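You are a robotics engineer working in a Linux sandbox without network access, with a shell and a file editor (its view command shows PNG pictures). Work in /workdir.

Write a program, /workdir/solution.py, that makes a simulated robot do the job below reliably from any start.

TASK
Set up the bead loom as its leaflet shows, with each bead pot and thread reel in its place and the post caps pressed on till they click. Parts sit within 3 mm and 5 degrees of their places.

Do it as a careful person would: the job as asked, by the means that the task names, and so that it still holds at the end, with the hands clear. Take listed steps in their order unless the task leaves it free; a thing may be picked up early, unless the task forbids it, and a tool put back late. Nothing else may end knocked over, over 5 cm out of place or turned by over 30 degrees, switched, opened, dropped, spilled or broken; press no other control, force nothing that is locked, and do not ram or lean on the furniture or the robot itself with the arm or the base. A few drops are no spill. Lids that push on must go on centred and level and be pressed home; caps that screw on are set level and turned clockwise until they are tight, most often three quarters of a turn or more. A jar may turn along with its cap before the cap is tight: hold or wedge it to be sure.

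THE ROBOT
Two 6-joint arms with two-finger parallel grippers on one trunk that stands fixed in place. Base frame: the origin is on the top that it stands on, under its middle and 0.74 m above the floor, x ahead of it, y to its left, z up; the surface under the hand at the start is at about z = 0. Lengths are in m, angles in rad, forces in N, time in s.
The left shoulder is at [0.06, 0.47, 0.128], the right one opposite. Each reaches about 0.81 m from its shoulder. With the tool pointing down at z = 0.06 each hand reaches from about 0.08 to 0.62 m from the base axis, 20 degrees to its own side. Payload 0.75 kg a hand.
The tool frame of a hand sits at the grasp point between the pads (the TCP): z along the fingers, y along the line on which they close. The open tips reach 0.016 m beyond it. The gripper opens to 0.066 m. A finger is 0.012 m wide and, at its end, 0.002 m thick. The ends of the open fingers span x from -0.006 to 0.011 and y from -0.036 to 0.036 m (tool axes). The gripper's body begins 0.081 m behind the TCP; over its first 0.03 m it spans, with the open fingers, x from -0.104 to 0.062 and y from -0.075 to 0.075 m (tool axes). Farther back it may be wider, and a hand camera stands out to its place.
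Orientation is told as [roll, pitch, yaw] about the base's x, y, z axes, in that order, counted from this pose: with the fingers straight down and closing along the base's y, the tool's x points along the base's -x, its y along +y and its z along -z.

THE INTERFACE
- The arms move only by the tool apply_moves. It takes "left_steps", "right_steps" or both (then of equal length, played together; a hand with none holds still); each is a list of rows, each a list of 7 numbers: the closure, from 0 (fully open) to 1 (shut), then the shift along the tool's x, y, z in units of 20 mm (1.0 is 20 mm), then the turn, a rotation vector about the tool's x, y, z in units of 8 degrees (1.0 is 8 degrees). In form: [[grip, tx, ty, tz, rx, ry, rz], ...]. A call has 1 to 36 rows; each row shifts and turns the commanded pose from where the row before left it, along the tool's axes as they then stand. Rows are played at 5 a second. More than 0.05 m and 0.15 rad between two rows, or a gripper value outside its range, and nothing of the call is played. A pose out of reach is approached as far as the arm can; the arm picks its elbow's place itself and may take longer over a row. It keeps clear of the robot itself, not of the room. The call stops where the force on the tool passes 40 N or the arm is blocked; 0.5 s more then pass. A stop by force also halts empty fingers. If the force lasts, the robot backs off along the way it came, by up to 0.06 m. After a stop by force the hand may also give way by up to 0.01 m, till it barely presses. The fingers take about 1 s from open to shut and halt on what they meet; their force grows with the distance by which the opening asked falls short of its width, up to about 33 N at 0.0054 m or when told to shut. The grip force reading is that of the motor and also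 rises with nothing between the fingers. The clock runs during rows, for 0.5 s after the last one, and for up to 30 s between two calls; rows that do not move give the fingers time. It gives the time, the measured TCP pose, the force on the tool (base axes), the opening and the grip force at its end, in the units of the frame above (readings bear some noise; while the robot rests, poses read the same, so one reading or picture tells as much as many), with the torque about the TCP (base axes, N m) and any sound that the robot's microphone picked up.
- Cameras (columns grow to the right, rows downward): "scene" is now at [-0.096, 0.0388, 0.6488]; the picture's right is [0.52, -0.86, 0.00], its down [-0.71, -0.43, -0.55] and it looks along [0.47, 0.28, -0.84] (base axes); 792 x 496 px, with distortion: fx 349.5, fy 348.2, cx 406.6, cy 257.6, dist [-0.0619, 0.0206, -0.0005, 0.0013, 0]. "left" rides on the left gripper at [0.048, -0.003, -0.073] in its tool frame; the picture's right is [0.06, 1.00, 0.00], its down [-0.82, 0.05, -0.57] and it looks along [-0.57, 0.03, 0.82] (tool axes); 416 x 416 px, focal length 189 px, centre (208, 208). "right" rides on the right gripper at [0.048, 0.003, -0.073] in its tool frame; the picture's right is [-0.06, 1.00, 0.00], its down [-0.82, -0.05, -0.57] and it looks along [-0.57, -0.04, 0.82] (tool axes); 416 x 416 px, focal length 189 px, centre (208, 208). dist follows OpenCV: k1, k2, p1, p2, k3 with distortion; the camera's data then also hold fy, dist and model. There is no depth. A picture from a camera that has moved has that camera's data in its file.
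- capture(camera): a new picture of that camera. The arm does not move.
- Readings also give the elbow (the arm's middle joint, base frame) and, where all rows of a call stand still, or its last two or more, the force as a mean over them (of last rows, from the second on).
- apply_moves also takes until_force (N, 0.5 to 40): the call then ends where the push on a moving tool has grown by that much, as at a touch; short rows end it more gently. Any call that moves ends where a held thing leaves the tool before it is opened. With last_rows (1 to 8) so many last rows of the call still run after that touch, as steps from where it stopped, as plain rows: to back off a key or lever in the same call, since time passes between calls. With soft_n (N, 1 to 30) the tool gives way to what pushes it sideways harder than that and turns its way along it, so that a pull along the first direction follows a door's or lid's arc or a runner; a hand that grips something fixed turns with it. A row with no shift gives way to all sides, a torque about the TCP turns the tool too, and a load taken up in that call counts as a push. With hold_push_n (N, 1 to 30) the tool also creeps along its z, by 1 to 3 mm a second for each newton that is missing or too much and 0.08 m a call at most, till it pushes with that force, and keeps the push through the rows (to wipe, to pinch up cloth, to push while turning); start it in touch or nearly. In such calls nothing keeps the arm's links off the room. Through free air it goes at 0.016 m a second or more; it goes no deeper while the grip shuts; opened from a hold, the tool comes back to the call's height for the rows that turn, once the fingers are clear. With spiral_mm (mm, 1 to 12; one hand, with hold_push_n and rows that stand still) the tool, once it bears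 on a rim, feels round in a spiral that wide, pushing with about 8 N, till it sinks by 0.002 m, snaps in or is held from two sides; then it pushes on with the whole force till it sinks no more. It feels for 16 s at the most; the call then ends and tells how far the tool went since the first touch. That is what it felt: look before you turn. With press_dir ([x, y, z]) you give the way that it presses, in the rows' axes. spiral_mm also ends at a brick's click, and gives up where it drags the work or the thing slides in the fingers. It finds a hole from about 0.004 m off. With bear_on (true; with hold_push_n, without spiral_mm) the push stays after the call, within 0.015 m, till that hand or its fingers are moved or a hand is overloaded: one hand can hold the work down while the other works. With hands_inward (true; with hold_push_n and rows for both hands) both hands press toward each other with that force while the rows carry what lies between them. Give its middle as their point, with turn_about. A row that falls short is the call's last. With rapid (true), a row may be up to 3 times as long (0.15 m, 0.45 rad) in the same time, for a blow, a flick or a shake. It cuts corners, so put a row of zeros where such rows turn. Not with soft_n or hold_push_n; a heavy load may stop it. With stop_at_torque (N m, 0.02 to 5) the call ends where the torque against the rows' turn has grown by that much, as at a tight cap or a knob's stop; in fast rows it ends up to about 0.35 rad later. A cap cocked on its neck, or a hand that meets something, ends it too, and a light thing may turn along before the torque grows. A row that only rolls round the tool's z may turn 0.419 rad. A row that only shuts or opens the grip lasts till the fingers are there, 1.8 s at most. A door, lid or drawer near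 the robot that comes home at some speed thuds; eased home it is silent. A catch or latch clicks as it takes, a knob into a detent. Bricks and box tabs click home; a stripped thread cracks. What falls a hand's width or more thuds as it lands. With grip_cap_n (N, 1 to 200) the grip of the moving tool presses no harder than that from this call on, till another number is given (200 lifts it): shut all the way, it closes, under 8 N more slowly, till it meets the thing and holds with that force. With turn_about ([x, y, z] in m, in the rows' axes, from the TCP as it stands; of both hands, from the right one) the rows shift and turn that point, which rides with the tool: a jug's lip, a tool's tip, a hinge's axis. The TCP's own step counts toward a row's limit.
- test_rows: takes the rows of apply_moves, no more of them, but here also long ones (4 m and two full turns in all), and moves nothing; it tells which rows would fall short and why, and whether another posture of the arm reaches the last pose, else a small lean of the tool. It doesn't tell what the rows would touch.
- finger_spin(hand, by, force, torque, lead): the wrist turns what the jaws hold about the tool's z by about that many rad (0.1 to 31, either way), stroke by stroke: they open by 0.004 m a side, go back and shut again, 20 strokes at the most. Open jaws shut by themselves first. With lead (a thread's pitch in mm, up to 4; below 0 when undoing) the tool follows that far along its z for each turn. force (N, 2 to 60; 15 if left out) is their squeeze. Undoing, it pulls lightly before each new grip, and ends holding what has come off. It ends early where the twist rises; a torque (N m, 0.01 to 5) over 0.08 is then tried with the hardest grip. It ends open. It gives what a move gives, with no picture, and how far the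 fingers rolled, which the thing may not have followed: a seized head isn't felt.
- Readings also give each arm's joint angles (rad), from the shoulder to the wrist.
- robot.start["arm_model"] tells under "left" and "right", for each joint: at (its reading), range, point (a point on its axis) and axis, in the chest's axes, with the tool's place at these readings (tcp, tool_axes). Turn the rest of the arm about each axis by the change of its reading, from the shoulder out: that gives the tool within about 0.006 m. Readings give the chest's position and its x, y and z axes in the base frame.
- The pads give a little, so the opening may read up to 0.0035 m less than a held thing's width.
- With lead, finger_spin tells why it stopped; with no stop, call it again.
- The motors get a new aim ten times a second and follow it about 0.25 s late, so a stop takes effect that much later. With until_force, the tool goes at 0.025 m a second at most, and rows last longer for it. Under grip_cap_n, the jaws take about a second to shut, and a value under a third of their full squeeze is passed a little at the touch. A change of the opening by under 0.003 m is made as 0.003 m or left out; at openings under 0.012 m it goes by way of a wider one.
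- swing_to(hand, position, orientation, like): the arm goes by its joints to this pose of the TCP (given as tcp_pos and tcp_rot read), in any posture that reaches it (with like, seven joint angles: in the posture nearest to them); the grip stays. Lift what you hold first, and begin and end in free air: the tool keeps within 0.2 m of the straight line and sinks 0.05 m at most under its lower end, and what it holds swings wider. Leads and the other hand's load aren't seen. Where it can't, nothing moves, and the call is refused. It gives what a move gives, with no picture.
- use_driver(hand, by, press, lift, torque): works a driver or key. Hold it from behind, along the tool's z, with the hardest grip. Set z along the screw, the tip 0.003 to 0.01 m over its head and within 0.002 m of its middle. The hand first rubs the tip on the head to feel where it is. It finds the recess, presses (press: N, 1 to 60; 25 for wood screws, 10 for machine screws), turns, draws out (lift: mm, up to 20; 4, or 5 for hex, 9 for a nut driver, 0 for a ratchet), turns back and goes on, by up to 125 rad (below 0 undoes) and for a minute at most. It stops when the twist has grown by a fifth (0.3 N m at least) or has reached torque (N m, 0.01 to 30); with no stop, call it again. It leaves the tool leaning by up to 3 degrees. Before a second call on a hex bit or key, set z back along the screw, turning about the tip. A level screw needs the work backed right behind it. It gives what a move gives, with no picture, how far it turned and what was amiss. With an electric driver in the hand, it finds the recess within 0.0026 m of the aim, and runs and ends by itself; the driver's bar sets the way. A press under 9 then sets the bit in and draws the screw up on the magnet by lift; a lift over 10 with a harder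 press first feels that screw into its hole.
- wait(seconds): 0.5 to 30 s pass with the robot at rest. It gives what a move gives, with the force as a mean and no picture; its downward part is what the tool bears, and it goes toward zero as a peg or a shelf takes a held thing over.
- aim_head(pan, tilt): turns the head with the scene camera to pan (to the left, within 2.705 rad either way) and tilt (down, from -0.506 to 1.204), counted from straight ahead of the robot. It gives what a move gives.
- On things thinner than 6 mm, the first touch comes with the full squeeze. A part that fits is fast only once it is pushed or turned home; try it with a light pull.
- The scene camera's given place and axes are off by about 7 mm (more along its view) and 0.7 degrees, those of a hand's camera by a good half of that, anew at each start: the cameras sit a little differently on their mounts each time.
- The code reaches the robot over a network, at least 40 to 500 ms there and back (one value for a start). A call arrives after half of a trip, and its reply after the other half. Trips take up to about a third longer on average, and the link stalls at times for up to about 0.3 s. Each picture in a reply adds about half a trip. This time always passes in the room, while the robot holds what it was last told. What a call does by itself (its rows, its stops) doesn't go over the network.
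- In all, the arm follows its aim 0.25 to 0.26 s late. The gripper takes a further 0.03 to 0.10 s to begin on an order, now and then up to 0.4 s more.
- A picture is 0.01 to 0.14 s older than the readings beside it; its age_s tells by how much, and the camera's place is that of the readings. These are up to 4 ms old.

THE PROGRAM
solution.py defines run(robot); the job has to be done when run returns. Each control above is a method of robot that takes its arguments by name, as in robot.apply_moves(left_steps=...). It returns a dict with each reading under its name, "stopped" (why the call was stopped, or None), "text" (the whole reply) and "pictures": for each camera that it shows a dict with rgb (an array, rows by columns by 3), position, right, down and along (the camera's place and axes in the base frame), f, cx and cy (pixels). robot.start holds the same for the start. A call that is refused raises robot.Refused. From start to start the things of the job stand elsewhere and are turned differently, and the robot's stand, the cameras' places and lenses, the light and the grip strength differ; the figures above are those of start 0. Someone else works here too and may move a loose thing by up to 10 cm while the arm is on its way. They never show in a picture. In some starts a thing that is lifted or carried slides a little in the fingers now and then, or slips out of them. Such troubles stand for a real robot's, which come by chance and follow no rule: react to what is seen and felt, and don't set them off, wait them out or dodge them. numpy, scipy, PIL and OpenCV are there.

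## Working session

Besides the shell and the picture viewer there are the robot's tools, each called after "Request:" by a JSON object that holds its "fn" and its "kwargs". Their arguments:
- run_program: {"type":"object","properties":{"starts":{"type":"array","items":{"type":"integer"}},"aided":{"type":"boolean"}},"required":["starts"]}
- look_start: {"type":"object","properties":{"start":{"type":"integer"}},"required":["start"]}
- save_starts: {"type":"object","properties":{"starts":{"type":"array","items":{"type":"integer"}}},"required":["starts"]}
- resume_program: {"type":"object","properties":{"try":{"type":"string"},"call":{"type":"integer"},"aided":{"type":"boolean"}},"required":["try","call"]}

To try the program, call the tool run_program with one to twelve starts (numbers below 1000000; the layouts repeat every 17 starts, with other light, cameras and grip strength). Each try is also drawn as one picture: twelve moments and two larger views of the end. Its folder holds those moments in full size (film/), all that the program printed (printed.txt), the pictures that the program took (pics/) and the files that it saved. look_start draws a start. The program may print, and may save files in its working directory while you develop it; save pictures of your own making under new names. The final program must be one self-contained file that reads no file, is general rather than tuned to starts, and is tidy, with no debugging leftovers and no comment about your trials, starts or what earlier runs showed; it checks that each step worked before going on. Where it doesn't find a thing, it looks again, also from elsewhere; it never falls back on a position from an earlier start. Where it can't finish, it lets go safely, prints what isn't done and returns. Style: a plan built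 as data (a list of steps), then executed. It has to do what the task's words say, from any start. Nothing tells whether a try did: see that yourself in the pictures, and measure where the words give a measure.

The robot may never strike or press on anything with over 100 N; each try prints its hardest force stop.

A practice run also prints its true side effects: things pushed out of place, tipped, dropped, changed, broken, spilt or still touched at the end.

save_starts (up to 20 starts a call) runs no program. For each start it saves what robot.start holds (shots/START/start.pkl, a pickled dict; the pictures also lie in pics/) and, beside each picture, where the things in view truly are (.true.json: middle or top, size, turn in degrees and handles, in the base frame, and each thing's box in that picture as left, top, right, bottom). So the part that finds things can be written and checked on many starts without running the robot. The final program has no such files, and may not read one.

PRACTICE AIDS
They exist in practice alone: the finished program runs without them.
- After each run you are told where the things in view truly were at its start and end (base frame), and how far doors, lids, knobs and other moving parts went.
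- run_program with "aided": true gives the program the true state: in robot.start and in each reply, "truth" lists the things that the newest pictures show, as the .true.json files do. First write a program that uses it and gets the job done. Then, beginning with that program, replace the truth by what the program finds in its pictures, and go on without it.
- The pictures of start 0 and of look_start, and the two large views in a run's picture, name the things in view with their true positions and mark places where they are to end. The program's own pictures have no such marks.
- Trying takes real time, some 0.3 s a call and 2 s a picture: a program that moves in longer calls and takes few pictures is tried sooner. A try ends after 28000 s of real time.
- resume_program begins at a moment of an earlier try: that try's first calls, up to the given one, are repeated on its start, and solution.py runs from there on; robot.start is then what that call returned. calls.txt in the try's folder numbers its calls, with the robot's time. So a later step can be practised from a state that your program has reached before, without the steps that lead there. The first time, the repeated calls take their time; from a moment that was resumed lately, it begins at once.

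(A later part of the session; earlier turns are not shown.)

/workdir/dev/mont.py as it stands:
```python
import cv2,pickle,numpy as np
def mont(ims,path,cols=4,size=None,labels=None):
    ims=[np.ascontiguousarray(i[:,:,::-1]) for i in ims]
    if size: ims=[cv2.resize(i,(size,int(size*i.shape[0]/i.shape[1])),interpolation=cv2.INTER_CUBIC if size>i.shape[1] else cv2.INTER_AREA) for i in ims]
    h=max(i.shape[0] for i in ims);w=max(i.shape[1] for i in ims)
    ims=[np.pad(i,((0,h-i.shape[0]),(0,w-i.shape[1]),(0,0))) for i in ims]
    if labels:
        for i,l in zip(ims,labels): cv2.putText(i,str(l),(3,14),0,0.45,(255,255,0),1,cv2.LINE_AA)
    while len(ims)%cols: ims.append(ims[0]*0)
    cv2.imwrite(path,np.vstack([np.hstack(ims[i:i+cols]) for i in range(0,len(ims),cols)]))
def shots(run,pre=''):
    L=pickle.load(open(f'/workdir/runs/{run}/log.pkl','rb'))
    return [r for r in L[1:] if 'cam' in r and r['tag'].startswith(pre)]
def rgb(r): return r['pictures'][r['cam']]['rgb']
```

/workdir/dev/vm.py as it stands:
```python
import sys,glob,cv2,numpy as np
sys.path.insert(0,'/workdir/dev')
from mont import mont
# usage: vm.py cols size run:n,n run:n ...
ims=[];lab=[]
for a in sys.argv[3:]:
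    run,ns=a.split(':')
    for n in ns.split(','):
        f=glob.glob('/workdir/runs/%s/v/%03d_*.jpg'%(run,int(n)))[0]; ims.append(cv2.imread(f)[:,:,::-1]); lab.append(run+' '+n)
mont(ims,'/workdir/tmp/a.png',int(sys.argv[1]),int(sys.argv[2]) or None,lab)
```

```bash
cd /workdir; grep -n "" runs/030_start111/log.txt | awk -F'c' '{print}' | grep -E "c(4[5-9][0-9]|5[0-9][0-9])\b" | cut -c1-230 | head -120
```

```text
362: 786 c452 100_survey missing ['roller'] leaflets 2 merits cap:0.90 cap:0.89 cap:0.89 roller:0.81 cpu 104
363: 789 c454 101_survey missing ['roller'] leaflets 2 merits cap:0.90 cap:0.89 cap:0.89 roller:0.81 cpu 105
364: 792 c456 102_survey missing ['roller'] leaflets 2 merits cap:0.90 cap:0.89 cap:0.89 roller:0.81 cpu 106
365: 796 c460 103_survey missing ['roller'] leaflets 2 merits cap:0.90 cap:0.89 cap:0.89 roller:0.81 cpu 108
366: 796 c460 104_fallen merit 0.69 support 0.74 evidence 61 tilt 0 at [368.0 226.5 10.4] 
367: 801 c462 105_fallen merit 0.68 support 0.89 evidence 44 tilt 0 at [368.6 226.9 10.4] 
368: 801 c462 == roller at -145, 0 mm   final left from [392.4 25.4 11.5] width 20 place [0.0 0.0 3.0] tilt 9>9 lean -12 roll 0.00 cost 2.1 1.9 0.0 cpu 117
369: 811 c464 106_spot merit 0.78 support 0.92 moved [-1.9 -1.1 -0.8 | 0.0 0.0 -0.2] 
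370: 814 c467 107_loom not seen while spotting 
371: 814 c467 SETBACK the loom is not where it was
372: 822 c471 108_survey missing [] leaflets 2 merits cap:0.89 cap:0.88 roller:0.86 roller:0.62 cpu 119
373: 822 c471 == roller at -145, 0 mm   final left from [392.2 25.4 11.5] width 20 place [0.0 0.0 3.0] tilt 9>9 lean 12 roll 0.00 cost 2.1 2.0 0.0 cpu 125
374: 835 c473 109_spot merit 0.83 support 0.92 moved [-2.5 0.3 -1.0 | 0.0 0.0 -0.1] 
375: 838 c476 110_spot merit 0.75 support 0.87 moved [-0.1 -0.7 0.5 | -0.0 0.0 -0.0] 
376: 840 c477   creep [0.9 2.8 0.5 | 0.2 0.1 0.2] bias [0.0 0.0 0.0 | 0.0 0.0 0.0]
377: 841 c478   creep [0.2 0.1 0.8 | 0.2 0.0 0.0] bias [-0.7 -2.3 -0.4 | -0.2 -0.1 -0.1]
378: 842 c479   creep [0.2 -0.0 -0.3 | 0.3 0.2 0.1] bias [-0.9 -2.3 -1.0 | -0.3 -0.1 -0.2]
379: 844 c480 gripped width 19.8 off [-0.8 0.0 -3.4 | 0.0 0.3 0.1]
380: 846 c481 -- put final cost 2.0
381: 851 c483 held first 0.59 best 0.69 change [0.3 0.1 -2.6 | -0.0 -0.5 0.0]
382: 851 c483 111_loom seen 0.7017120197590735 [np.float64(0.7)] ; 
383: 854 c485   creep [-1.0 0.7 0.5 | 0.3 0.2 -0.0] bias [0.0 0.0 0.0 | 0.0 0.0 0.0]
384: 855 c486   creep [-0.5 0.5 0.0 | 0.3 0.2 -0.2] bias [0.8 -0.6 -0.4 | -0.2 -0.1 0.0]
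385: 855 c487 held first 0.60 best 0.61 change [-0.1 -0.0 0.7 | 0.0 -0.2 -0.0]
386: 855 c487 112_loom seen 0.6027271722312182 [np.float64(0.6), np.float64(0.6), np.float64(0.56)] ; 
387: 857 c488   creep [-0.4 -0.3 -0.6 | 0.0 0.2 -0.0] bias [1.1 -1.0 -0.4 | -0.4 -0.3 0.1]
388: 858 c489   creep [0.5 -0.3 0.7 | -0.2 -0.2 0.1] bias [1.5 -0.7 0.1 | -0.5 -0.4 0.2]
389: 858 c489 at entry [0.5 -0.3 27.9 | -0.2 -0.2 0.1] 
390: 860 c490 entered [0.5 -0.1 20.1 | -0.2 -0.3 -0.1]  [0.5, -0.2, 3.5]
391: 862 c491 entered [0.4 0.2 -1.2 | 0.0 -0.2 0.0]  [0.4, -1.1, 3.8]
392: 865 c493 let go 
393: 865 c494 113_loom seen 0.6587853628129672 [np.float64(0.66), np.float64(0.64)] 
394: 865 c494 114_check roller at -145, 0 mm support 0.63 off [0.7 0.1 -1.0 | -0.0 -0.2 0.5] 
395: 865 c494 == roller at 145, 0 mm   RELAY to [440.0 475.0 11.5] left from [369.2 227.5 11.5] width 7 place [46.0 0.0 1.0] tilt 26>0 lean 0 roll 0.00 cost 38.7 1.5 3.4 cpu 133
396: 875 c496 115_spot merit 0.53 support 0.62 moved [-0.7 -0.6 -0.7 | 0.0 -0.0 -0.1] 
397: 878 c499 116_spot merit 0.44 support 0.56 moved [-0.9 -0.7 -1.4 | 0.0 -0.0 0.3] 
398: 881 c500   creep [1.1 2.6 -1.8 | 0.5 0.4 0.1] bias [0.0 0.0 0.0 | 0.0 0.0 0.0]
399: 882 c501   creep [-0.2 -0.1 -0.8 | 0.0 0.0 0.1] bias [-0.9 -2.1 1.5 | -0.4 -0.3 -0.1]
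400: 883 c502   creep [-0.0 1.0 0.3 | 0.1 -0.1 0.1] bias [-0.8 -2.1 2.1 | -0.4 -0.4 -0.2]
401: 884 c503   creep [0.8 -0.2 1.8 | -0.1 -0.3 0.1] bias [-0.8 -2.9 1.9 | -0.5 -0.3 -0.3]
402: 885 c504 gripped width 6.8 off [0.4 -0.2 1.8 | -0.2 -0.1 -0.1]
403: 887 c505 -- put RELAY at [440.0 475.0 11.5] cost 1.5
404: 897 c507 held first 0.65 best 0.83 change [0.8 0.0 2.1 | -0.0 -1.0 -0.0]
405: 897 c507 117_held  
406: 901 c509   creep [-0.5 -0.8 1.2 | -0.1 -0.0 -0.1] bias [0.0 0.0 0.0 | 0.0 0.0 0.0]
407: 902 c510   creep [-1.2 0.2 -0.5 | -0.0 0.1 -0.1] bias [0.4 0.7 -1.0 | 0.1 0.0 0.1]
408: 905 c512 stood [0.4 0.1 -5.7 | -0.1 0.4 0.0]
409: 909 c514 == roller at 145, 0 mm   final left from [440.3 475.0 11.5] width 20 place [0.0 0.0 -1.6] tilt 0>0 lean 0 roll 0.00 cost 0.0 0.9 0.0 cpu 139
410: 912 c517 118_spot merit 0.88 support 0.97 moved [0.7 -2.0 -3.5 | -0.0 0.0 -0.0] 
411: 915 c520 119_spot merit 0.70 support 0.78 moved [0.5 -0.3 -0.4 | -0.0 0.0 0.2] 
412: 917 c521   creep [-1.1 0.7 1.3 | 0.0 0.3 -0.0] bias [0.0 0.0 0.0 | 0.0 0.0 0.0]
413: 918 c522   creep [0.2 0.7 0.6 | 0.1 0.0 0.1] bias [0.8 -0.6 -1.0 | -0.0 -0.2 0.0]
414: 919 c523   creep [-0.1 -0.6 0.4 | 0.0 -0.0 0.1] bias [0.7 -1.2 -1.5 | -0.1 -0.2 -0.1]
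415: 920 c524   creep [-0.5 -0.7 0.1 | -0.0 0.0 0.0] bias [0.8 -0.7 -1.8 | -0.1 -0.2 -0.1]
416: 922 c525 gripped width 19.4 off [-0.0 -0.6 -1.6 | -0.0 -0.0 0.0]
417: 924 c526 -- put final cost 0.9
418: 928 c528 held first 0.51 best 0.58 change [0.0 -0.2 -2.3 | -0.0 0.7 0.0]
419: 928 c528 120_loom seen 0.6962257338189464 [np.float64(0.7)] ; 
420: 931 c530   creep [-0.5 1.8 1.0 | 0.3 0.2 0.0] bias [0.0 0.0 0.0 | 0.0 0.0 0.0]
421: 933 c531   creep [0.2 0.5 0.3 | 0.2 0.2 -0.0] bias [0.4 -1.4 -0.8 | -0.2 -0.1 -0.0]
422: 933 c532 held first 0.53 best 0.53 change [0.8 0.1 -0.2 | 0.0 -0.1 0.1]
423: 933 c532 121_loom seen 0.6900034216909834 [np.float64(0.69)] ; 
424: 934 c533   creep [0.2 -0.4 -0.2 | -0.0 -0.3 -0.2] bias [0.2 -1.8 -1.1 | -0.4 -0.3 -0.0]
425: 935 c534   creep [-0.0 -0.5 -0.1 | 0.0 -0.2 0.1] bias [0.1 -1.5 -0.9 | -0.4 -0.1 0.2]
426: 935 c534 at entry [0.0 -0.5 27.1 | 0.0 -0.2 0.1] 
427: 936 c535 entered [-1.4 -0.4 19.7 | 0.1 0.3 0.0]  [0.7, -0.7, 2.6]
428: 939 c536 entered [-1.0 -0.6 0.6 | -0.1 0.4 -0.1]  [2.1, -2.7, 11.4]
429: 942 c538 let go 
430: 942 c539 122_loom seen 0.663866168080624 [np.float64(0.66)] 
431: 942 c539 123_check roller at 145, 0 mm support 0.68 off [-0.4 0.3 0.3 | 0.0 0.4 0.2] 
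432: 942 c539 == cap at -145, -46 mm   final left from [158.2 179.3 8.0] width 34 place [0.0 0.0 2.5] tilt 0>0 lean 0 roll 0.00 cost 0.6 0.3 0.0 cpu 142
433: 945 c541 124_spot merit 0.77 support 0.85 moved [0.3 0.6 1.4 | 0.0 0.0 -0.1] 
434: 948 c544 125_spot merit 0.86 support 0.95 moved [-0.4 -0.3 0.1 | -0.0 -0.0 -0.7] 
435: 950 c545   creep [0.1 1.1 2.4 | -0.0 0.2 0.0] bias [0.0 0.0 0.0 | 0.0 0.0 0.0]
436: 952 c546   creep [-0.1 0.0 0.3 | 0.0 -0.1 0.2] bias [-0.1 -0.8 -1.9 | 0.0 -0.2 -0.0]
437: 953 c547   creep [0.0 -0.4 0.2 | -0.0 -0.1 0.1] bias [0.0 -0.9 -2.1 | 0.0 -0.1 -0.2]
438: 954 c548 gripped width 33.1 off [-0.5 -0.2 -0.9 | 0.2 -0.1 -0.2]
439: 956 c549 -- put final cost 0.3
440: 958 c551 held first 0.67 best 0.71 change [-0.7 0.0 0.5 | 0.0 0.0 -0.0]
441: 958 c551 126_loom seen 0.6314971339592016 [np.float64(0.63), np.float64(0.62), np.float64(0.58)] ; 
442: 962 c553   creep [-0.5 0.4 2.3 | 0.2 0.2 -0.1] bias [0.0 0.0 0.0 | 0.0 0.0 0.0]
443: 962 c554 held first 0.64 best 0.64 change [-0.1 0.0 -0.1 | 0.0 0.0 -0.0]
444: 962 c554 127_loom seen 0.5983360871072959 [np.float64(0.6), np.float64(0.56), np.float64(0.52)] ; 
445: 964 c555   creep [0.1 -0.1 0.6 | 0.1 0.2 0.0] bias [0.4 -0.3 -1.8 | -0.1 -0.2 0.0]
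446: 965 c556   creep [-0.0 -0.2 -1.6 | 0.1 0.2 -0.0] bias [0.3 -0.3 -2.3 | -0.2 -0.3 0.0]
447: 966 c557   creep [-0.3 0.0 0.3 | -0.3 -0.3 -0.1] bias [0.3 -0.1 -1.1 | -0.3 -0.5 0.1]
448: 967 c558   creep [0.6 -0.7 0.0 | -0.1 -0.3 -0.1] bias [0.6 -0.2 -1.3 | -0.1 -0.3 0.2]
449: 967 c558 at corner [0.7 0.7 0. ] [5.9 -6.3 10.8 | 14.5 13.3 -0.1] 
450: 971 c559 hooked [-1.6 0.3 3.7 | -0.4 -0.1 0.4]  [-10.2, 7.1, 13.4]
451: 973 c560 pushed [-1.0 -0.3 3.8 | -0.4 -0.1 0.4]  [-9.0, 6.6, 13.3]
452: 976 c562 let go 
453: 979 c565 128_loom seen 0.6506423734499441 [np.float64(0.65), np.float64(0.62), np.float64(0.58)] 
454: 982 c567   creep [-1.2 1.4 0.8 | 0.2 -0.1 0.1] bias [0.0 0.0 0.0 | 0.0 0.0 0.0]
455: 983 c568   creep [0.2 -0.2 -0.3 | 0.1 -0.0 -0.0] bias [0.9 -1.1 -0.6 | -0.1 0.0 -0.0]
456: 986 c569 pressed 16 [0.2 -0.5 5.1 | -0.3 -0.3 -0.2] [-2.1, 3.0, 13.0] [] 
457: 988 c570 pressed 23 [0.3 -1.4 4.8 | -0.6 -0.5 -0.3] [-2.0, 3.3, 22.8] [] 
458: 989 c571 !! apply_moves stopped in row 4 (left hand): the force on the tool passed its limit at 42 N (the readings are from after the  {}
459: 989 c571 pressed 30 [1.6 -2.0 5.9 | -0.9 -1.0 -0.2] [-1.4, 3.2, 2.2] [] 
460: 992 c573 SETBACK the cap has not clicked
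461: 996 c577 129_survey missing [] leaflets 2 merits cap:0.00 cap:0.93 cap:0.91 cap:0.89 cpu 144
462: 998 c579 130_loom seen 0.6315539442305987 [np.float64(0.63), np.float64(0.61), np.float64(0.55)] 
463: 998 c579 131_check roller at -145, 0 mm support 0.32 off [-0.2 0.9 25.3 | -0.0 0.2 -2.0] 
464:1002 c581 132_loom seen 0.5695792522652239 [np.float64(0.57), np.float64(0.57), np.float64(0.52)] 
465:1002 c581 133_check roller at -145, 0 mm support 0.25 off [0.0 0.0 -0.0 | -0.0 -0.1 -0.1] 
466:1009 c583 134_loom seen 0.7009145474653758 [np.float64(0.7)] 
467:1009 c583 135_check roller at -145, 0 mm support 0.27 off [-0.2 -0.3 -0.2 | -0.0 -0.4 0.6] 
468:1009 c583 == roller at -145, 0 mm  ASKEW RELAY to [440.0 475.0 11.5] left from [290.7 288.4 64.7] width 20 place [0.0 0.0 -1.6] tilt 9>0 lean 0 roll 0.00 cost 0.3 0.1 3.1 cpu 147
469:1017 c587   creep [-0.4 1.1 0.8 | 0.3 0.1 -0.1] bias [0.0 0.0 0.0 | 0.0 0.0 0.0]
470:1019 c588   creep [-0.2 -0.2 -0.3 | -0.0 0.1 -0.1] bias [0.3 -0.9 -0.6 | -0.2 -0.1 0.1]
471:1020 c589   creep [-0.3 0.7 -0.2 | -0.0 0.1 -0.0] bias [0.5 -0.8 -0.3 | -0.2 -0.1 0.1]
472:1021 c590   creep [0.1 -0.1 -0.3 | -0.0 0.1 -0.1] bias [0.8 -1.3 -0.2 | -0.2 -0.2 0.1]
473:1022 c591 gripped width 16.6 off [-0.2 -0.7 -0.4 | 0.2 -0.1 -0.1]
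474:1023 c592 -- put RELAY at [440.0 475.0 11.5] cost 0.1
475:1029 c594 held first 0.04 best 0.14 change [0.2 -0.2 -7.5 | 0.0 -16.6 -0.1]
476:1029 c594 136_held  
477:1034 c596   creep [0.4 0.7 3.1 | -0.1 -0.3 -0.0] bias [0.0 0.0 0.0 | 0.0 0.0 0.0]
478:1036 c597   creep [-0.7 1.4 0.3 | 0.2 0.2 0.1] bias [-0.4 -0.6 -2.5 | 0.1 0.2 0.0]
479:1039 c599 stood [3.5 -0.1 -0.0 | 0.4 -0.8 0.2]
```

```bash
cd /workdir; sed -n 325,366p runs/030_start111/log.txt | cut -c1-220; python3 dev/vm.py 3 520 030_start111:114,115,116,117,120,126
```

```text
 708 c402   creep [0.8 -0.4 2.4 | 0.0 -0.0 -0.3] bias [0.0 0.0 0.0 | 0.0 0.0 0.0]
 709 c403   creep [0.1 -0.2 0.7 | 0.0 0.2 -0.1] bias [-0.6 0.3 -1.9 | -0.0 0.0 0.2]
 712 c405 stood [-0.2 0.3 -3.1 | -0.0 0.1 0.0]
 716 c407 == post at 145, 46 mm   final left from [389.8 475.3 32.0] width 22 place [0.0 0.0 5.0] tilt 0>0 lean -12 roll 0.00 cost 0.4 0.2 0.0 cpu 100
 721 c410 092_spot merit 0.89 support 0.93 moved [-1.1 -0.7 -1.3 | 0.0 0.0 -0.2] 
 723 c413 093_spot merit 0.93 support 0.94 moved [0.4 0.5 -1.8 | 0.0 0.0 -0.1] 
 725 c414   creep [-1.1 -1.2 1.1 | -0.2 0.2 0.0] bias [0.0 0.0 0.0 | 0.0 0.0 0.0]
 728 c415   creep [-0.3 -0.1 -0.2 | 0.0 -0.1 -0.0] bias [0.9 1.0 -0.9 | 0.2 -0.1 -0.0]
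 729 c416   creep [0.2 0.2 0.6 | -0.0 -0.1 -0.1] bias [1.2 1.1 -0.7 | 0.2 -0.1 -0.0]
 730 c417   creep [0.6 0.3 0.2 | -0.1 -0.0 -0.1] bias [1.0 0.9 -1.1 | 0.2 -0.0 0.1]
 731 c418 gripped width 21.2 off [0.0 0.8 -0.7 | 0.1 0.0 0.1]
 733 c419 -- put final cost 0.2
 744 c422 held first 0.86 best 0.86 change [-0.6 0.1 -0.7 | -0.0 0.0 0.0]
 744 c422 094_loom seen 0.7278426919226911 [np.float64(0.73)] ; 
 747 c424   creep [-1.9 1.6 0.3 | 0.4 0.1 -0.1] bias [0.0 0.0 0.0 | 0.0 0.0 0.0]
 748 c425   creep [-1.0 0.4 -2.1 | 0.0 0.1 0.1] bias [1.5 -1.3 -0.2 | -0.3 -0.1 0.1]
 748 c426 held first 0.88 best 0.88 change [-0.1 0.0 -0.0 | -0.0 0.0 0.0]
 748 c426 095_loom seen 0.54558386798548 [np.float64(0.55), np.float64(0.51), np.float64(0.47)] ; 
 750 c427   creep [-1.2 0.8 -1.8 | 0.4 0.2 -0.1] bias [2.3 -1.6 1.5 | -0.3 -0.2 0.0]
 751 c428   creep [0.4 -1.2 0.3 | -0.1 -0.1 0.1] bias [3.2 -2.2 3.0 | -0.7 -0.4 0.1]
 751 c428 at entry [0.5 -1.2 14.0 | -0.1 -0.1 0.1] 
 752 c429 entered [0.4 -2.1 11.1 | -0.5 -0.4 -0.2]  [2.5, -5.6, 12.7]
 757 c430 !! apply_moves stopped in row 6 (left hand): it sank and bears again, or is held from two sides; the commanded pose is now th {}
 757 c430 spiral [0.3 -3.3 0.3 | -0.9 -0.4 -0.1]  [-2.2, 2.5, 1.8] [[-0.0005, -0.0012, -0.011]]
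 760 c432 let go 
 760 c433 096_loom seen 0.738900400800282 [np.float64(0.74)] 
 760 c433 097_check post at 145, 46 mm support 0.89 off [0.3 -0.2 -0.2 | -0.3 0.4 -0.0] 
 760 c433 == roller at -145, 0 mm   final left from [394.7 230.4 11.5] width 20 place [0.0 0.0 -1.6] tilt 9>9 lean 0 roll 0.00 cost 0.4 0.5 0.0 cpu 102
 765 c436 098_spot merit 0.79 support 0.90 moved [-0.8 -1.8 -1.3 | 0.0 0.0 -0.4] 
 768 c439 099_spot merit 0.60 support 0.74 moved [-0.1 -0.5 -0.5 | 0.0 0.0 0.1] 
 770 c440   creep [-0.0 1.5 1.2 | 0.2 0.3 -0.1] bias [0.0 0.0 0.0 | 0.0 0.0 0.0]
 771 c441   creep [-0.5 1.7 -0.2 | -0.0 0.1 0.0] bias [0.0 -1.2 -1.0 | -0.2 -0.2 0.1]
 772 c442   creep [0.2 -0.3 0.5 | -0.0 -0.0 -0.0] bias [0.4 -2.6 -0.8 | -0.2 -0.3 0.1]
 773 c443   creep [0.8 -0.5 -0.2 | -0.1 -0.0 0.1] bias [0.2 -2.3 -1.2 | -0.1 -0.3 0.1]
 774 c444 gripped width 19.8 off [1.0 -0.2 -1.4 | -0.2 -0.2 -0.0]
 777 c445 !! apply_moves stopped in row 7 (left hand): the held thing left the tool; the commanded pose is now the measured one {}
 777 c445 SETBACK the left arm stopped: stopped in row 7 (left hand): the held thing left the tool; the commanded pose is now the measured one
 786 c452 100_survey missing ['roller'] leaflets 2 merits cap:0.90 cap:0.89 cap:0.89 roller:0.81 cpu 104
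 789 c454 101_survey missing ['roller'] leaflets 2 merits cap:0.90 cap:0.89 cap:0.89 roller:0.81 cpu 105
 792 c456 102_survey missing ['roller'] leaflets 2 merits cap:0.90 cap:0.89 cap:0.89 roller:0.81 cpu 106
 796 c460 103_survey missing ['roller'] leaflets 2 merits cap:0.90 cap:0.89 cap:0.89 roller:0.81 cpu 108
 796 c460 104_fallen merit 0.69 support 0.74 evidence 61 tilt 0 at [368.0 226.5 10.4] 
```

View /workdir/tmp/a.png

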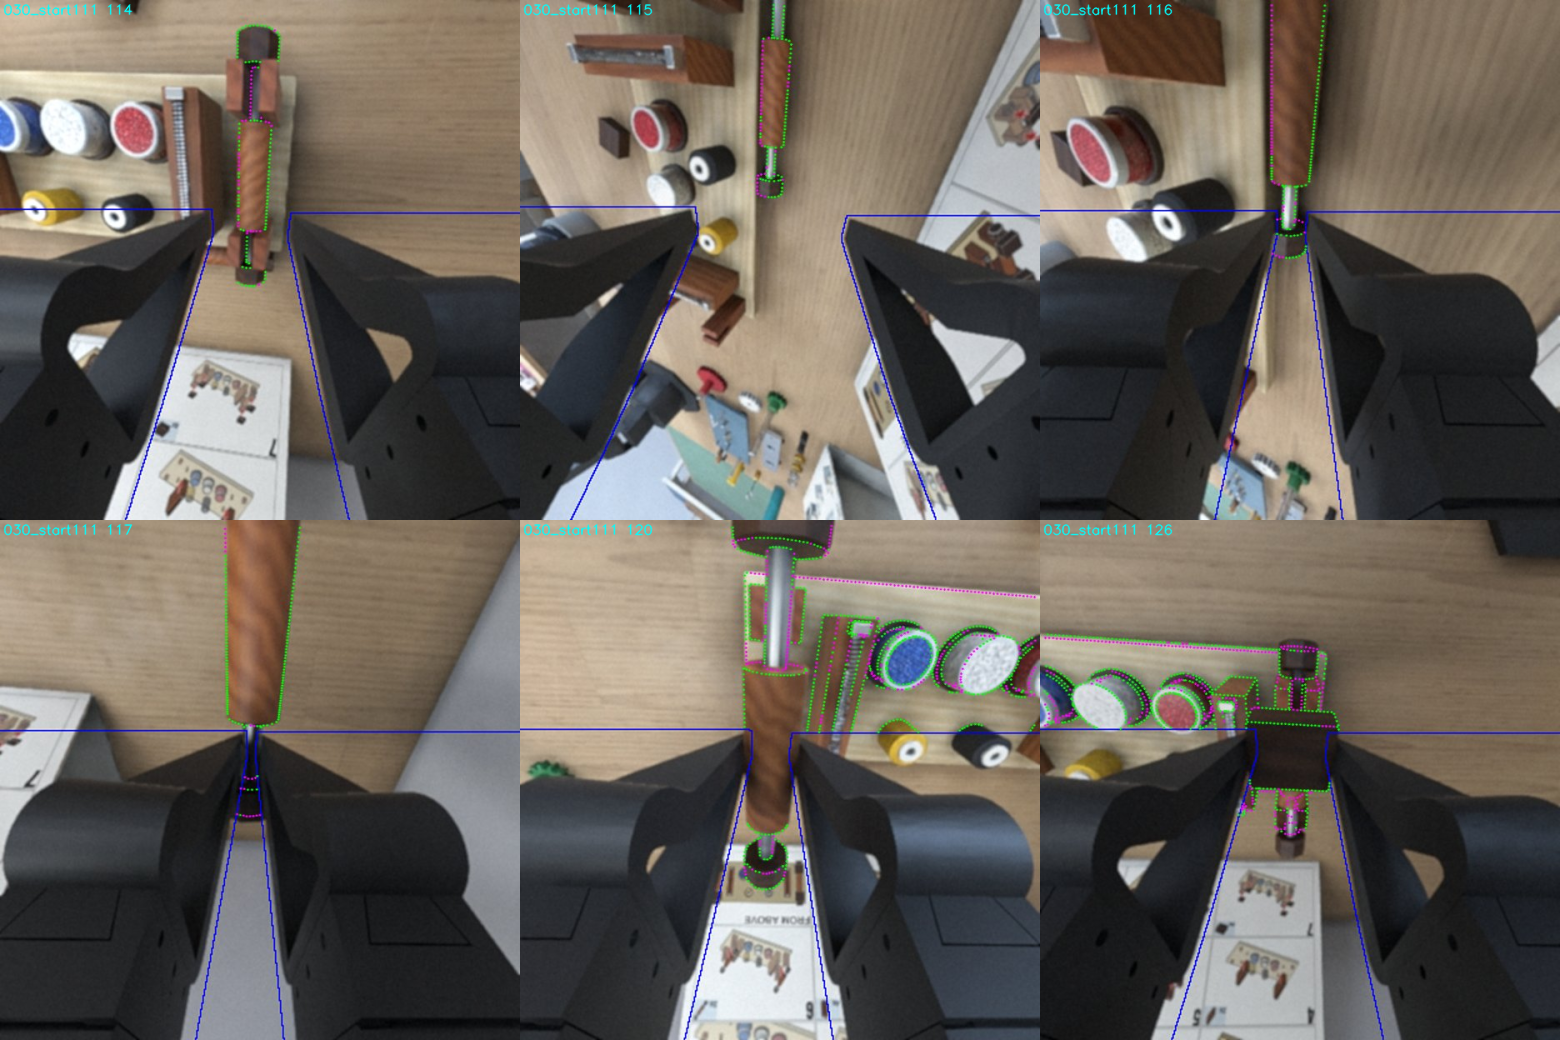

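```bash
cd /workdir; cat src/f_room.py; cat dev/x_resume.py; cat dev/hooks.py
```

```text
# ---------------------------------------------------------------- what stands in the way

CARRY_HEIGHT = 0.125
TOUCH_COST = 30.0       # of a hold in which the hand would touch something


@functools.lru_cache(maxsize=None)
def hand_points(opening_mm):
    """Points on the gripper in the tool frame, and the extra room that each should be given."""
    points = []
    for side, finger in zip(BOTH, fingers(opening_mm * MM)):
        corners = finger.corners.reshape(2, 4, 3)
        rim = np.concatenate([corners, (corners + np.roll(corners, 1, 1)) / 2], 1)
        points += [rim[0] * share + rim[1] * (1 - share) for share in np.linspace(0, 1, 8)]
        points.append(np.array([(x, side * (opening_mm / 2 + y), -55) for x in (-25, 0, 29) for y in (6, 22, 40)]) * MM)
    count = sum(map(len, points))
    points.append(np.array([(x, y, -81) for x in np.linspace(-104, 62, 11) for y in np.linspace(-75, 75, 11)]) * MM)
    points.append(np.array([(x, y, z) for x, z in ((35, -70), (66, -64), (75, -85)) for y in (-22, 0, 22)]) * MM)
    points.append(np.array([(x, y, z) for x in (-104, -20, 62) for y in (-75, 0, 75) for z in (-115, -150)]) * MM)
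    points = np.vstack(points)
    return points, np.where(np.arange(len(points)) < count, 0, 0.005)


def headroom(tool, opening):
    """How far the hand could sink before it came too near the table."""
    points, extra = hand_points(round(min(opening, WIDEST) / MM))
    return (points @ tool[2, :3] - 1.5 * extra).min() + tool[2, 3] - 0.0015


@dataclass
class Block:
    """An obstacle: a box, or an upright cylinder where it is round."""
    pose: np.ndarray
    half: tuple
    round: bool = False

    @staticmethod
    def around(body):
        if body.kind is LEAFLET:
            slope = np.arctan2(*LEAFLET.half[[0, 2]])
            half = (0.02, LEAFLET.half[1], length(LEAFLET.half[[0, 2]]))
            return [Block(body.pose @ frame(about_y(slope)) @ upright(0.02, 0), half)]
        if body.kind.shape in ("loom", "comb", "roller"):
            return [Block(body.pose @ frame(None, solid.middle), np.ptp(solid.corners, axis=0) / 2, bool(solid.hollows))
                    for solid in body.solids]
        return [Block(body.pose, body.kind.half, body.kind.round)]


class Obstacles:
    def __init__(self, blocks):
        self.poses = np.array([block.pose for block in blocks])
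        self.halves = np.array([block.half for block in blocks])
        self.round = np.array([block.round for block in blocks])

    def gaps(self, points, extra=0.0):
        """For each obstacle nearby, its distance from the nearest of the points; below zero where they are inside."""
        middle = points.mean(0)
        near = (np.linalg.norm(self.poses[:, :3, 3] - middle, axis=1) - np.linalg.norm(self.halves, axis=1)
                < np.linalg.norm(points - middle, axis=1).max() + 0.05)
        local = (points - self.poses[near, None, :3, 3]) @ self.poses[near, :3, :3]
        beyond, circular = np.abs(local) - self.halves[near, None], self.round[near]
        beyond[circular, :, 0] = np.linalg.norm(local[circular, :, :2], axis=2) - self.halves[near][circular, :1]
        beyond[circular, :, 1] = -1
        distance = np.linalg.norm(np.maximum(beyond, 0), axis=2) + np.minimum(beyond.max(2), 0)
        return np.r_[(distance - extra).min(1), 0.05]

    def widest_opening(self, tool, width):
        """How far the fingers can open round a part and stay as clear of other things as of the part."""
        def room(opening):
            points, extra = hand_points(round(opening / MM))
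            return min(self.gaps(carry(tool, points[extra == 0])).min(), (opening - width) / 2)
        return max(np.arange(WIDEST, width + 0.007, -0.003), key=room, default=WIDEST)

    def crowding(self, tool, opening, floor=0.0):
        """A cost that grows as the hand comes close to things, and steeply where it would touch them."""
        if headroom(tool, opening) < floor:
            return np.inf
        points, extra = hand_points(round(min(opening, WIDEST) / MM))
        gaps = self.gaps(carry(tool, points), extra)
        touching = gaps[gaps < 0.001] - 0.001
        return float(2 * (np.maximum(1 - gaps / 0.014, 0) ** 2).sum() + (TOUCH_COST - 3000 * touching).sum())


def fixed_blocks(arms):
    """The walls, the head's pole and the arms' stands."""
    back, side = WORK_AREA[1, 0], arms[0].wall
    blocks = [Block(upright(back + 0.1, 0, 0.3), (0.1, 1, 0.3)), Block(upright(0.3, side + 0.1, 0.3), (1, 0.1, 0.3)),
              Block(upright(0, 0, 0.01), (0.05, 0.05, 0.01), True),
              Block(frame(about_y(-0.2)), (0.027, 0.027, 0.5), True)]
    for arm in arms:
        x, y, _ = arm.chain.shoulder
        blocks += [Block(upright(x, y, 0.043), (0.117, 0.117, 0.043), True),
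                   Block(upright(x, y, 0.09), (0.075, 0.075, 0.09), True)]
    return blocks


def find_wall(finder):
    """The y at which the table's colour ends to the left, or None where the view doesn't show it."""
    view, lines = finder.view, np.arange(0.5, 0.8, 0.004)
    pixels = view.project(np.array([[(x, y, 0) for x in np.arange(0.18, 0.66, 0.01)] for y in lines]))
    warmth = cv2.remap(finder.tones[..., 1] + finder.tones[..., 2], np.float32(pixels), None, cv2.INTER_LINEAR)
    shown = view.shows(pixels)
    both = shown[4:] & shown[:-4]
    drops = [np.median(row[marks]) if marks.sum() > 8 else 0 for row, marks in zip(warmth[:-4] - warmth[4:], both)]
    return np.average(lines[2:-2], weights=np.greater(drops, 0.6 * max(drops))) if max(drops) > 0.08 else None


def mask_robot(view, arms):
    """Hides the robot's own links in a view from the head."""
    eye = view.pose[:3, 3]
    links = [((0, 0, 0), (0, 0, 0), 0.052), ((0, 0, 0), (-0.09, 0, 0.45), 0.028)]
    for arm in arms:
        shoulder, elbow, wrist, tool = arm.chain.joints(arm.chain.angles(arm.reading))
        foot, palm = shoulder * [1, 1, 0], tool[:3, 3] - 0.1 * tool[:3, 2]
        links += [(foot, foot, 0.105), (foot, shoulder, 0.07), (shoulder, elbow, 0.045), (elbow, wrist, 0.05),
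                  (wrist, palm, 0.05), (palm, palm, 0.11), (palm, tool[:3, 3], 0.05)]
    for start, end, radius in links:
        for middle in np.linspace(start, end, 12):
            if (middle - eye) @ view.pose[:3, 2] > radius + 0.05:
                rim = np.c_[disc(2 * radius, sides=16), np.zeros(16)]
                rim = np.vstack([rim, rim[:, [0, 2, 1]], rim[:, [2, 0, 1]]]) if middle[2] > 0 else rim
                cv2.fillConvexPoly(view.hidden, cv2.convexHull(np.int32(view.project(middle + rim))), 1)


def unknown_blocks(finder, known, wall):
    """Columns for whatever a view shows on the table besides the known things."""
    view, (low, high) = finder.view, WORK_AREA
    explained = view.hidden.copy()
    for solid, body in ((solid, body) for body in known for solid in body.solids):
        cv2.fillConvexPoly(explained, cv2.convexHull(np.int32(view.project(carry(body.pose, solid.corners)))), 1)
    strange = (finder.paint_map("table") < 0.25) & (cv2.dilate(explained, np.ones((11, 11), np.uint8)) == 0)
    strange = cv2.morphologyEx(np.uint8(strange), cv2.MORPH_OPEN, np.ones((2, 2), np.uint8))
    strange = cv2.dilate(strange, np.ones((3, 3), np.uint8))
    spots = np.mgrid[0:high[0] - 0.05:0.005, low[1]:wall - 0.04:0.005].reshape(2, -1).T
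    levels = np.arange(0, 0.11, 0.005)
    columns = view.project(np.c_[spots, np.zeros(len(spots))][:, None] + np.outer(levels, UP)).astype(np.float32)
    heights = np.concatenate([np.cumprod(cv2.remap(strange, rows, None, cv2.INTER_NEAREST), 1).sum(1) * 0.005
                              for rows in np.array_split(columns, 4)])
    tallest = {}
    for spot, height in zip(spots[heights > 0.012], heights[heights > 0.012]):
        key = tuple(np.round(spot / 0.015))
        tallest[key] = max(tallest.get(key, 0), height)
    return [Block(upright(x * 0.015, y * 0.015, height / 2), (0.006, 0.006, height / 2))
            for (x, y), height in tallest.items()]


# ---------------------------------------------------------------- choosing grips

GRIP_POINT = np.array([0.0025, 0, 0.009])       # where the fingers bear on what they hold, in the tool frame
FINGERTIP = np.array([0.0028, 0, 0.0157])
# For each upright shape, the best first: the axis that the fingers close along, the width there, and the spot
# where they bear, as offsets from its middle across that axis and upward; all in mm.
GRIPS = {
    "pot": [("y", 36, 0, 4), ("y", 36, 0, 7)],
    "reel": [("y", 29, 0, 2)],
    "comb": [("x", 21.5, across, 7) for across in (0, -36, 36)],
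    "post": [(*side, across, 5) for across in (0, -7, 7) for side in (("y", 21.5), ("x", 25.6))],
    "roller": [("x", 20, 0, -1.6), ("x", 20, 0, 3), ("x", 6.8, -46, 1), ("x", 6.8, 46, 1)],
    "cap": [("y", 29.5, 0, 2.5), ("x", 33.5, 0, 2.5)],
    "peg": [("y", 11, 0, 3.5), ("x", 11, 0, 3.5)],
}
CLOSING = {"y": np.eye(3), "x": about_z(np.pi / 2)}
AXES = np.vstack([np.eye(3), -np.eye(3)])
LEANS = np.radians([0, 12, -12, 24, -24, 36, -36, 48, -48])
TURNING_LEANS = np.radians([0, 24, -24, 42, -42, 48, -48])
ROLLS = (0.0, 0.22, -0.22, 0.44, -0.44, 0.66, -0.66)


@dataclass
class Grip:
    kind: Kind
    axes: np.ndarray    # in the part's frame: across the grip, along its closing line, and upward
    width: float
    place: np.ndarray   # where the fingers bear, in these axes
    lean: float         # about the closing line
    cost: float
    floor = 0.0         # the height that the hand has to stay above

    @staticmethod
    def all_for(kind, pose):
        """The grips on a part that lies as at the pose."""
        up, table = AXES[(AXES @ pose[2, :3]).argmax()], GRIPS[kind.shape]
        if not kind.turns_from(up):
            return [Grip(kind, CLOSING[axis], width * MM, np.array([across, 0, height]) * MM, lean,
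                         cost=1.5 * ((across, height) != table[0][2:]))
                    for axis, width, across, height in table for lean in LEANS]
        lines = [line for line in AXES
                 if not line @ up and np.abs(line) @ kind.size < WIDEST_PART and not (kind.round and line[2])]
        return [Grip(kind, np.c_[np.cross(line, up), line, up], 2 * np.abs(line) @ kind.half,
                     np.array([np.sign(lean), 0, 1]) * 0.0025, lean, cost=0)
                for line in lines for lean in TURNING_LEANS]

    @property
    def rise(self):
        return np.abs(self.axes[:, 2]) @ self.kind.half

    @property
    def depth(self):
        """How far the part reaches in between the fingers."""
        return self.rise - self.place[2] + (FINGERTIP - GRIP_POINT)[2]

    @property
    def rolls(self):
        """The hand may take a part rolled towards one finger if the part is tall enough to swing into line."""
        return ROLLS if self.rise > 0.025 else ROLLS[:1]

    def span(self, roll=0.0):
        """The opening that the part takes up."""
        return self.width * np.cos(roll) + self.depth * np.sin(abs(roll))

    def tool(self, roll=0.0):
        """The tool's pose in the part's frame."""
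        rotation, pivot = about_y(self.lean) @ TOOL_DOWN, self.rise - self.depth / 2
        straight = frame(rotation, self.place - pivot * UP - rotation @ GRIP_POINT)
        return frame(self.axes) @ frame(turn([roll, 0, 0]), pivot * UP) @ straight

    def suits(self, rest):
        """Whether it can put the part on the table rolled by `rest` from upright, which must not be a step back."""
        kind = self.kind
        tools = (pose @ self.tool() for pose in like_poses(kind, kind.standing(0, 0, 0, rest)))
        return kind.turns_from(rest[2]) <= kind.turns_from(self.axes[:, 2]) and any(
            tool[2, 2] < -0.55 and headroom(tool, self.width + 0.012) > self.floor for tool in tools)


@dataclass
class Load(Grip):
    """The grip on a part that is in the hand, with the part's pose in the tool frame as it was last seen."""
    pose: np.ndarray
    askew: bool = False     # it has to be stood on the table before it goes to its place
    jolted: bool = False    # it may have turned in the fingers
    floor = -0.02           # it has to be put down even if it has slid up between the fingers

    def tool(self, roll=0.0):
        return inverse(self.pose)

    def body(self, tool):
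        return Body(self.kind, tool @ self.pose)


class Poke(Grip):
    """The shut fingers with their lowest point on the middle of the part's top."""

    def __init__(self, kind, lean):
        super().__init__(kind, np.eye(3), 0.0, kind.half * UP, lean, 0.0)

    def tool(self, roll=0.0):
        rotation = about_y(self.lean) @ TOOL_DOWN
        return frame(rotation, self.place - rotation @ (FINGERTIP - [0.0045 * np.sign(self.lean), 0, 0]))


@dataclass
class Hold:
    """One way to have a part in the hand at some pose."""
    cost: float
    arm: Arm = None
    grip: Grip = None
    part: np.ndarray = None         # the part's pose, turned into the one of its like poses that the grip refers to
    roll: float = 0.0

    @property
    def tool(self):
        return self.part @ self.grip.tool(self.roll)


def cost_of(option):
    return option.cost


def cheapest(options):
    return min(options, key=cost_of)


def like_poses(kind, pose):
    """The poses in which the part fills the same space the same way up."""
    if kind.shape == "roller":
        level = upright(*pose[:3, 3], np.arctan2(-pose[0, 1], pose[1, 1]))
        return [level @ frame(about_z(yaw) @ about_y(roll)) for yaw in (0, np.pi) for roll in np.linspace(-0.6, 0.6, 9)]
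    return turns_of(pose, np.pi / 10 if kind.round else kind.period)


def turns_of(pose, step):
    return [pose @ frame(about_z(yaw)) for yaw in np.arange(0, 2 * np.pi - 0.01, step)]


def lift_of(body):
    """The way up from where a part is to where it is carried."""
    return max(CARRY_HEIGHT - body.at[2] + body.rise, 0.04) * UP


def backed(tool, height=CARRY_HEIGHT + 0.016):
    """The tool's pose drawn back along the fingers till it is at the height."""
    return shifted(tool, tool[:3, 2] * max(height - tool[2, 3], 0) / tool[2, 2])


def best_hold(arm, grip, poses, obstacles, rolls=ROLLS[:1], failed=()):
    """The cheapest way for the arm to have the grip on a part at one of the poses; it shuns failed tool poses."""
    holds = []
    for roll in rolls:
        local = grip.tool(roll)
        for pose in poses:
            tool = pose @ local
            margin = arm.margin(tool) if tool[2, 2] < -0.4 else 0
            if margin > 0:
                raised = shifted(tool, lift_of(Body(grip.kind, pose)))
                margin = min(margin, arm.margin(raised), arm.margin(backed(tool)))
                cost = (1.2 * max(1 - margin / 0.25, 0) ** 2 + np.abs(arm.chain.angles(tool)) @ [0, 0, 0, 0.6, 0, 0.08]
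                        + 2 * np.arccos(min(-tool[2, 2], 1)) ** 2 + (2 + 10 * abs(roll)) * (roll != 0) + grip.cost
                        + sum(2.0 for other in failed if length(difference(tool, other) * [15, 15, 15, 1, 1, 1]) < 0.4))
                if margin > 0:
                    holds.append(Hold(cost, arm, grip, pose, roll))
    best = Hold(np.inf)
    for hold in sorted(holds, key=cost_of):
        if hold.cost < best.cost:
            floor = min(hold.part[2, 3] - Body(grip.kind, hold.part).rise, 0) + grip.floor
            hold.cost += obstacles.crowding(hold.tool, grip.span(hold.roll) + 0.012, floor)
            best = cheapest([best, hold])
    return best
def run(robot):
    robot=Logged(robot); job=restore(robot,'/workdir/runs/027_start79/cp/0192.pkl')
    job.bench.upset={KINDS['comb']:np.array([0.06,0.28,0.1])}
    job.plan=PLAN[:7]
    job.work(); job.stand_down()
    print([str(s) for s in job.plan if not job.is_done(s)]); log_end()
# development logging; exec'd at the top of the dev build
import os, pickle, time as _time
_LOG={'file':None,'n':0,'robot':None,'job':None,'calls':[], 'truth':None}
def wrapped(angle, period=2 * np.pi): return (angle + period / 2) % period - period / 2
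if 'Arm' in globals(): Arm.force=property(lambda self: self.reply[self.side + '_contact_force'])
def mm(v):
    v=np.asarray(v,float); return '['+' '.join('%.1f'%(x*1000) for x in v[:3])+(' | '+' '.join('%.1f'%np.degrees(x) for x in v[3:]) if len(v)>3 else '')+']'
def log(*a):
    if _LOG['robot'] is None: return
    if _LOG['file'] is None: _LOG['file']=open('log.txt','w')
    r=_LOG['robot']; print('%4d c%d'%(r.clock,r.count),*a,file=_LOG['file'],flush=True)
class Logged:
    def __init__(s,robot):
        s._r=robot; s.start=robot.start; s.Refused=robot.Refused; s.clock=0; s.count=0; _LOG['robot']=s; s.dump=open('calls.pkl','wb')
        pickle.dump({k:v for k,v in robot.start.items() if k!='pictures'},s.dump)
    def __getattr__(s,name):
        def call(**k):
            s.count+=1
            r=getattr(s._r,name)(**k); s.clock=r.get('clock',s.clock)
            _LOG['now']=r.get('truth')
            if name=='capture': _LOG['truth']=r.get('truth')
            job=_LOG['job']
            pickle.dump((name,k,{a:b for a,b in r.items() if a not in('pictures',)},[a.aim.copy() for a in job.bench.arms] if job else None),s.dump); s.dump.flush()
            odd={a:b for a,b in r.items() if a=='heard' or 'reach' in a or 'leant' in a}
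            if odd or r.get('stopped') and 'as was asked' not in r['stopped']: log('!!',name,(r.get('stopped') or '')[:110],odd)
            return r
        return call
def watch(job): _LOG['job']=job
def _overlay(view,bodies,others,zoom):
    im=view.rgb.copy(); edge=cv2.morphologyEx(view.hidden,cv2.MORPH_GRADIENT,np.ones((2,2),np.uint8))>0; im[edge]=(0,0,255)
    im=cv2.resize(im,None,fx=zoom,fy=zoom,interpolation=cv2.INTER_CUBIC)
    o=Outline(view,bodies,others,3.0)
    if len(o.points):
        px=o.pixels(view.pose,[b.pose for b in bodies]); off,q=o.match(px,2)
        for p,f,k in zip(px,off,q):
            cv2.circle(im,tuple(np.rint(((p+0.5)*zoom-0.5)*4).astype(int).tolist()),3,(0,255,0) if k>0.3 and abs(f)<1 else (255,0,255),-1,cv2.LINE_AA,2)
    return im
def _truth_error(b):
    T=[t for t in _LOG['truth'] or [] if b.kind.shape in t['name'] and ('cap' in t['name'])==(b.kind.shape=='cap')]
    if not T: return ''
    t=min(T,key=lambda t:length(np.array(t['centre'])[:2]-b.at[:2])); d=b.at-np.array(t['centre'])
    if b.kind is LOOM: d[2]=0
    return '%s err %s %.1f'%(b.kind.name,mm(d),0 if b.kind.round else np.degrees(wrapped(yaw_of(b.pose)-np.radians(t['yaw']),np.pi)))
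def _save(tag,view,bodies,others,im):
    os.makedirs('v',exist_ok=True); _LOG['n']+=1; name='%03d_%s'%(_LOG['n'],tag)
    cv2.imwrite('v/%s.jpg'%name,im[:,:,::-1],[cv2.IMWRITE_JPEG_QUALITY,85])
    job=_LOG['job']
    pickle.dump(dict(png=cv2.imencode('.png',view.rgb)[1],hidden=cv2.imencode('.png',view.hidden)[1],pose=view.pose,told=view.told_pose,focal=view.focal,centre=view.centre,dist=view.dist,
        bodies=[(b.kind.name,b.pose) for b in bodies],others=[(b.kind.name,b.pose) for b in others],truth=_LOG['truth'],state=job.bench.calibration.state.copy(),
        tool=job.active.pose if job.active else None,width=job.active.width if job.active else None),open('v/%s.pkl'%name,'wb'))
    return name
def log_view(tag,view,bodies,others,text):
    if _LOG['robot'] is None: return
    name=_save(tag,view,bodies,others,_overlay(view,bodies,others,1.5))
    log(name,text,'; '.join(_truth_error(b) for b in bodies[:1]+[b for b in bodies[1:2] if b.kind is LOOM]))
def log_survey(bench,view,wanted):
    if _LOG['robot'] is None: return
    im=_overlay(view,bench.things(),[],1.5)
    for k in bench.clutter: cv2.line(im,*[tuple(np.int32(1.5*view.project(k.pose[:3,3]+a*k.half[2]*UP)).tolist()) for a in BOTH],(255,255,0))
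    log(_save('survey',view,bench.things(),[],im),'missing',[k.name for k in wanted],'leaflets',len(bench.leaflets),'merits',' '.join('%s:%.2f'%(p.kind.shape,getattr(p,'merit',0)) for p in bench.loose[-4:]),'cpu %.0f'%_time.process_time())
    if _LOG['truth']: log('   ','; '.join(_truth_error(b) for b in bench.things()[:1]+bench.loose[:3]))
def log_move(step,m,load=None):
    if isinstance(m,Drag): log('==',step,'DRAG',m.pick.arm.side,mm(m.pick.part[:3,3]),mm(m.pull))
    elif not m.pick.arm or not m.put.arm: log('==',step,'NO WAY',mm(m.part.at))
    elif load: log('-- put','RELAY at %s'%mm(m.put.part[:3,3]) if m.onward else 'final','cost %.1f'%m.put.cost)
    else: log('==',step,m.part.kind.name if m.part.kind is not step.kind else '','ASKEW' if m.part.askew else '','RELAY to %s'%mm(m.put.part[:3,3]) if m.onward else 'final',m.pick.arm.side,'from',mm(m.part.at),'width %.0f'%(1000*m.pick.grip.width),'place',mm(m.pick.grip.place),'tilt %.0f>%.0f'%(np.degrees(lean_of(m.pick.part)),np.degrees(lean_of(m.put.part))),'lean %.0f roll %.2f cost %.1f %.1f %.1f'%(np.degrees(m.pick.grip.lean),m.pick.roll,m.pick.cost,m.put.cost,m.onward),'cpu %.0f'%_time.process_time())
def truth_near(pose):
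    T=[t for t in _LOG.get('now') or [] if length(np.array(t['centre'])-pose[:3,3])<0.02]
    return ' '.join('%s %s yaw %.0f z %s'%(t['name'].split()[-1],t['centre'],t['yaw'],t['foot_top_z']) for t in T)
def log_crash():
    import traceback; log('CRASH',traceback.format_exc()); print('CRASH',traceback.format_exc().splitlines()[-1])
def log_end():
    job=_LOG['job']; log('END done',len(job.bench.done),'clicked',len(job.clicked),'cpu %.0f'%_time.process_time())

def checkpoint(job,step):
    """dev: state for resume_program"""
    if _LOG['robot'] is None: return
    b=job.bench; os.makedirs('cp',exist_ok=True)
    def body(p): return (p.kind.name,p.pose,p.guessed)
    d=dict(belief=b.calibration.belief,done=[job.plan.index(s) for s in b.done],clicked=[job.plan.index(s) for s in job.clicked],loose=[body(p) for p in b.loose],leaflets=[p.pose for p in b.leaflets],
        clutter=[(k.pose,k.half) for k in b.clutter],head=b.head,active=job.active and job.active.side,load=b.load and dict(vars(b.load),kind=b.load.kind.name),
        arms=[{k:getattr(a,k) for k in('aim','wish','aim_known','heading','closure','told_mount','bias','wall','sounds')} for a in b.arms],start={k:v for k,v in _LOG['robot'].start.items() if k!='pictures'})
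    pickle.dump(d,open('cp/%04d.pkl'%_LOG['robot'].count,'wb'))
def restore(robot,path):
    d=pickle.load(open(path,'rb')); now=robot.start
    pic=dict(rgb=np.zeros((4,4,3),np.uint8),f=1,cx=1,cy=1,right=[1,0,0],down=[0,1,0],along=[0,0,1],position=[0,0,0])
    robot.start=dict(d['start'],pictures=dict(left=pic,right=pic)); job=Job(robot,PLAN); b=job.bench; watch(job)
    robot.count=int(os.path.basename(path)[:4])
    b.calibration.belief=d['belief']; b.done=[PLAN[i] for i in d['done']]; job.clicked=[PLAN[i] for i in d['clicked']]
    b.loose=[Body(KINDS[k],p,a) for k,p,a in d['loose']]; b.leaflets=[Body(LEAFLET,p) for p in d['leaflets']]; b.clutter=[Block(*k) for k in d['clutter']]
    b.head=d['head']; b.loom_found=job.ready=True
    if d['load']: b.load=Load(**dict(d['load'],kind=KINDS[d['load']['kind']]))
    for a,s in zip(b.arms,d['arms']):
        a.__dict__.update(s); a.reply=now
        if a.side==d['active']: job.active=a
    return job
```

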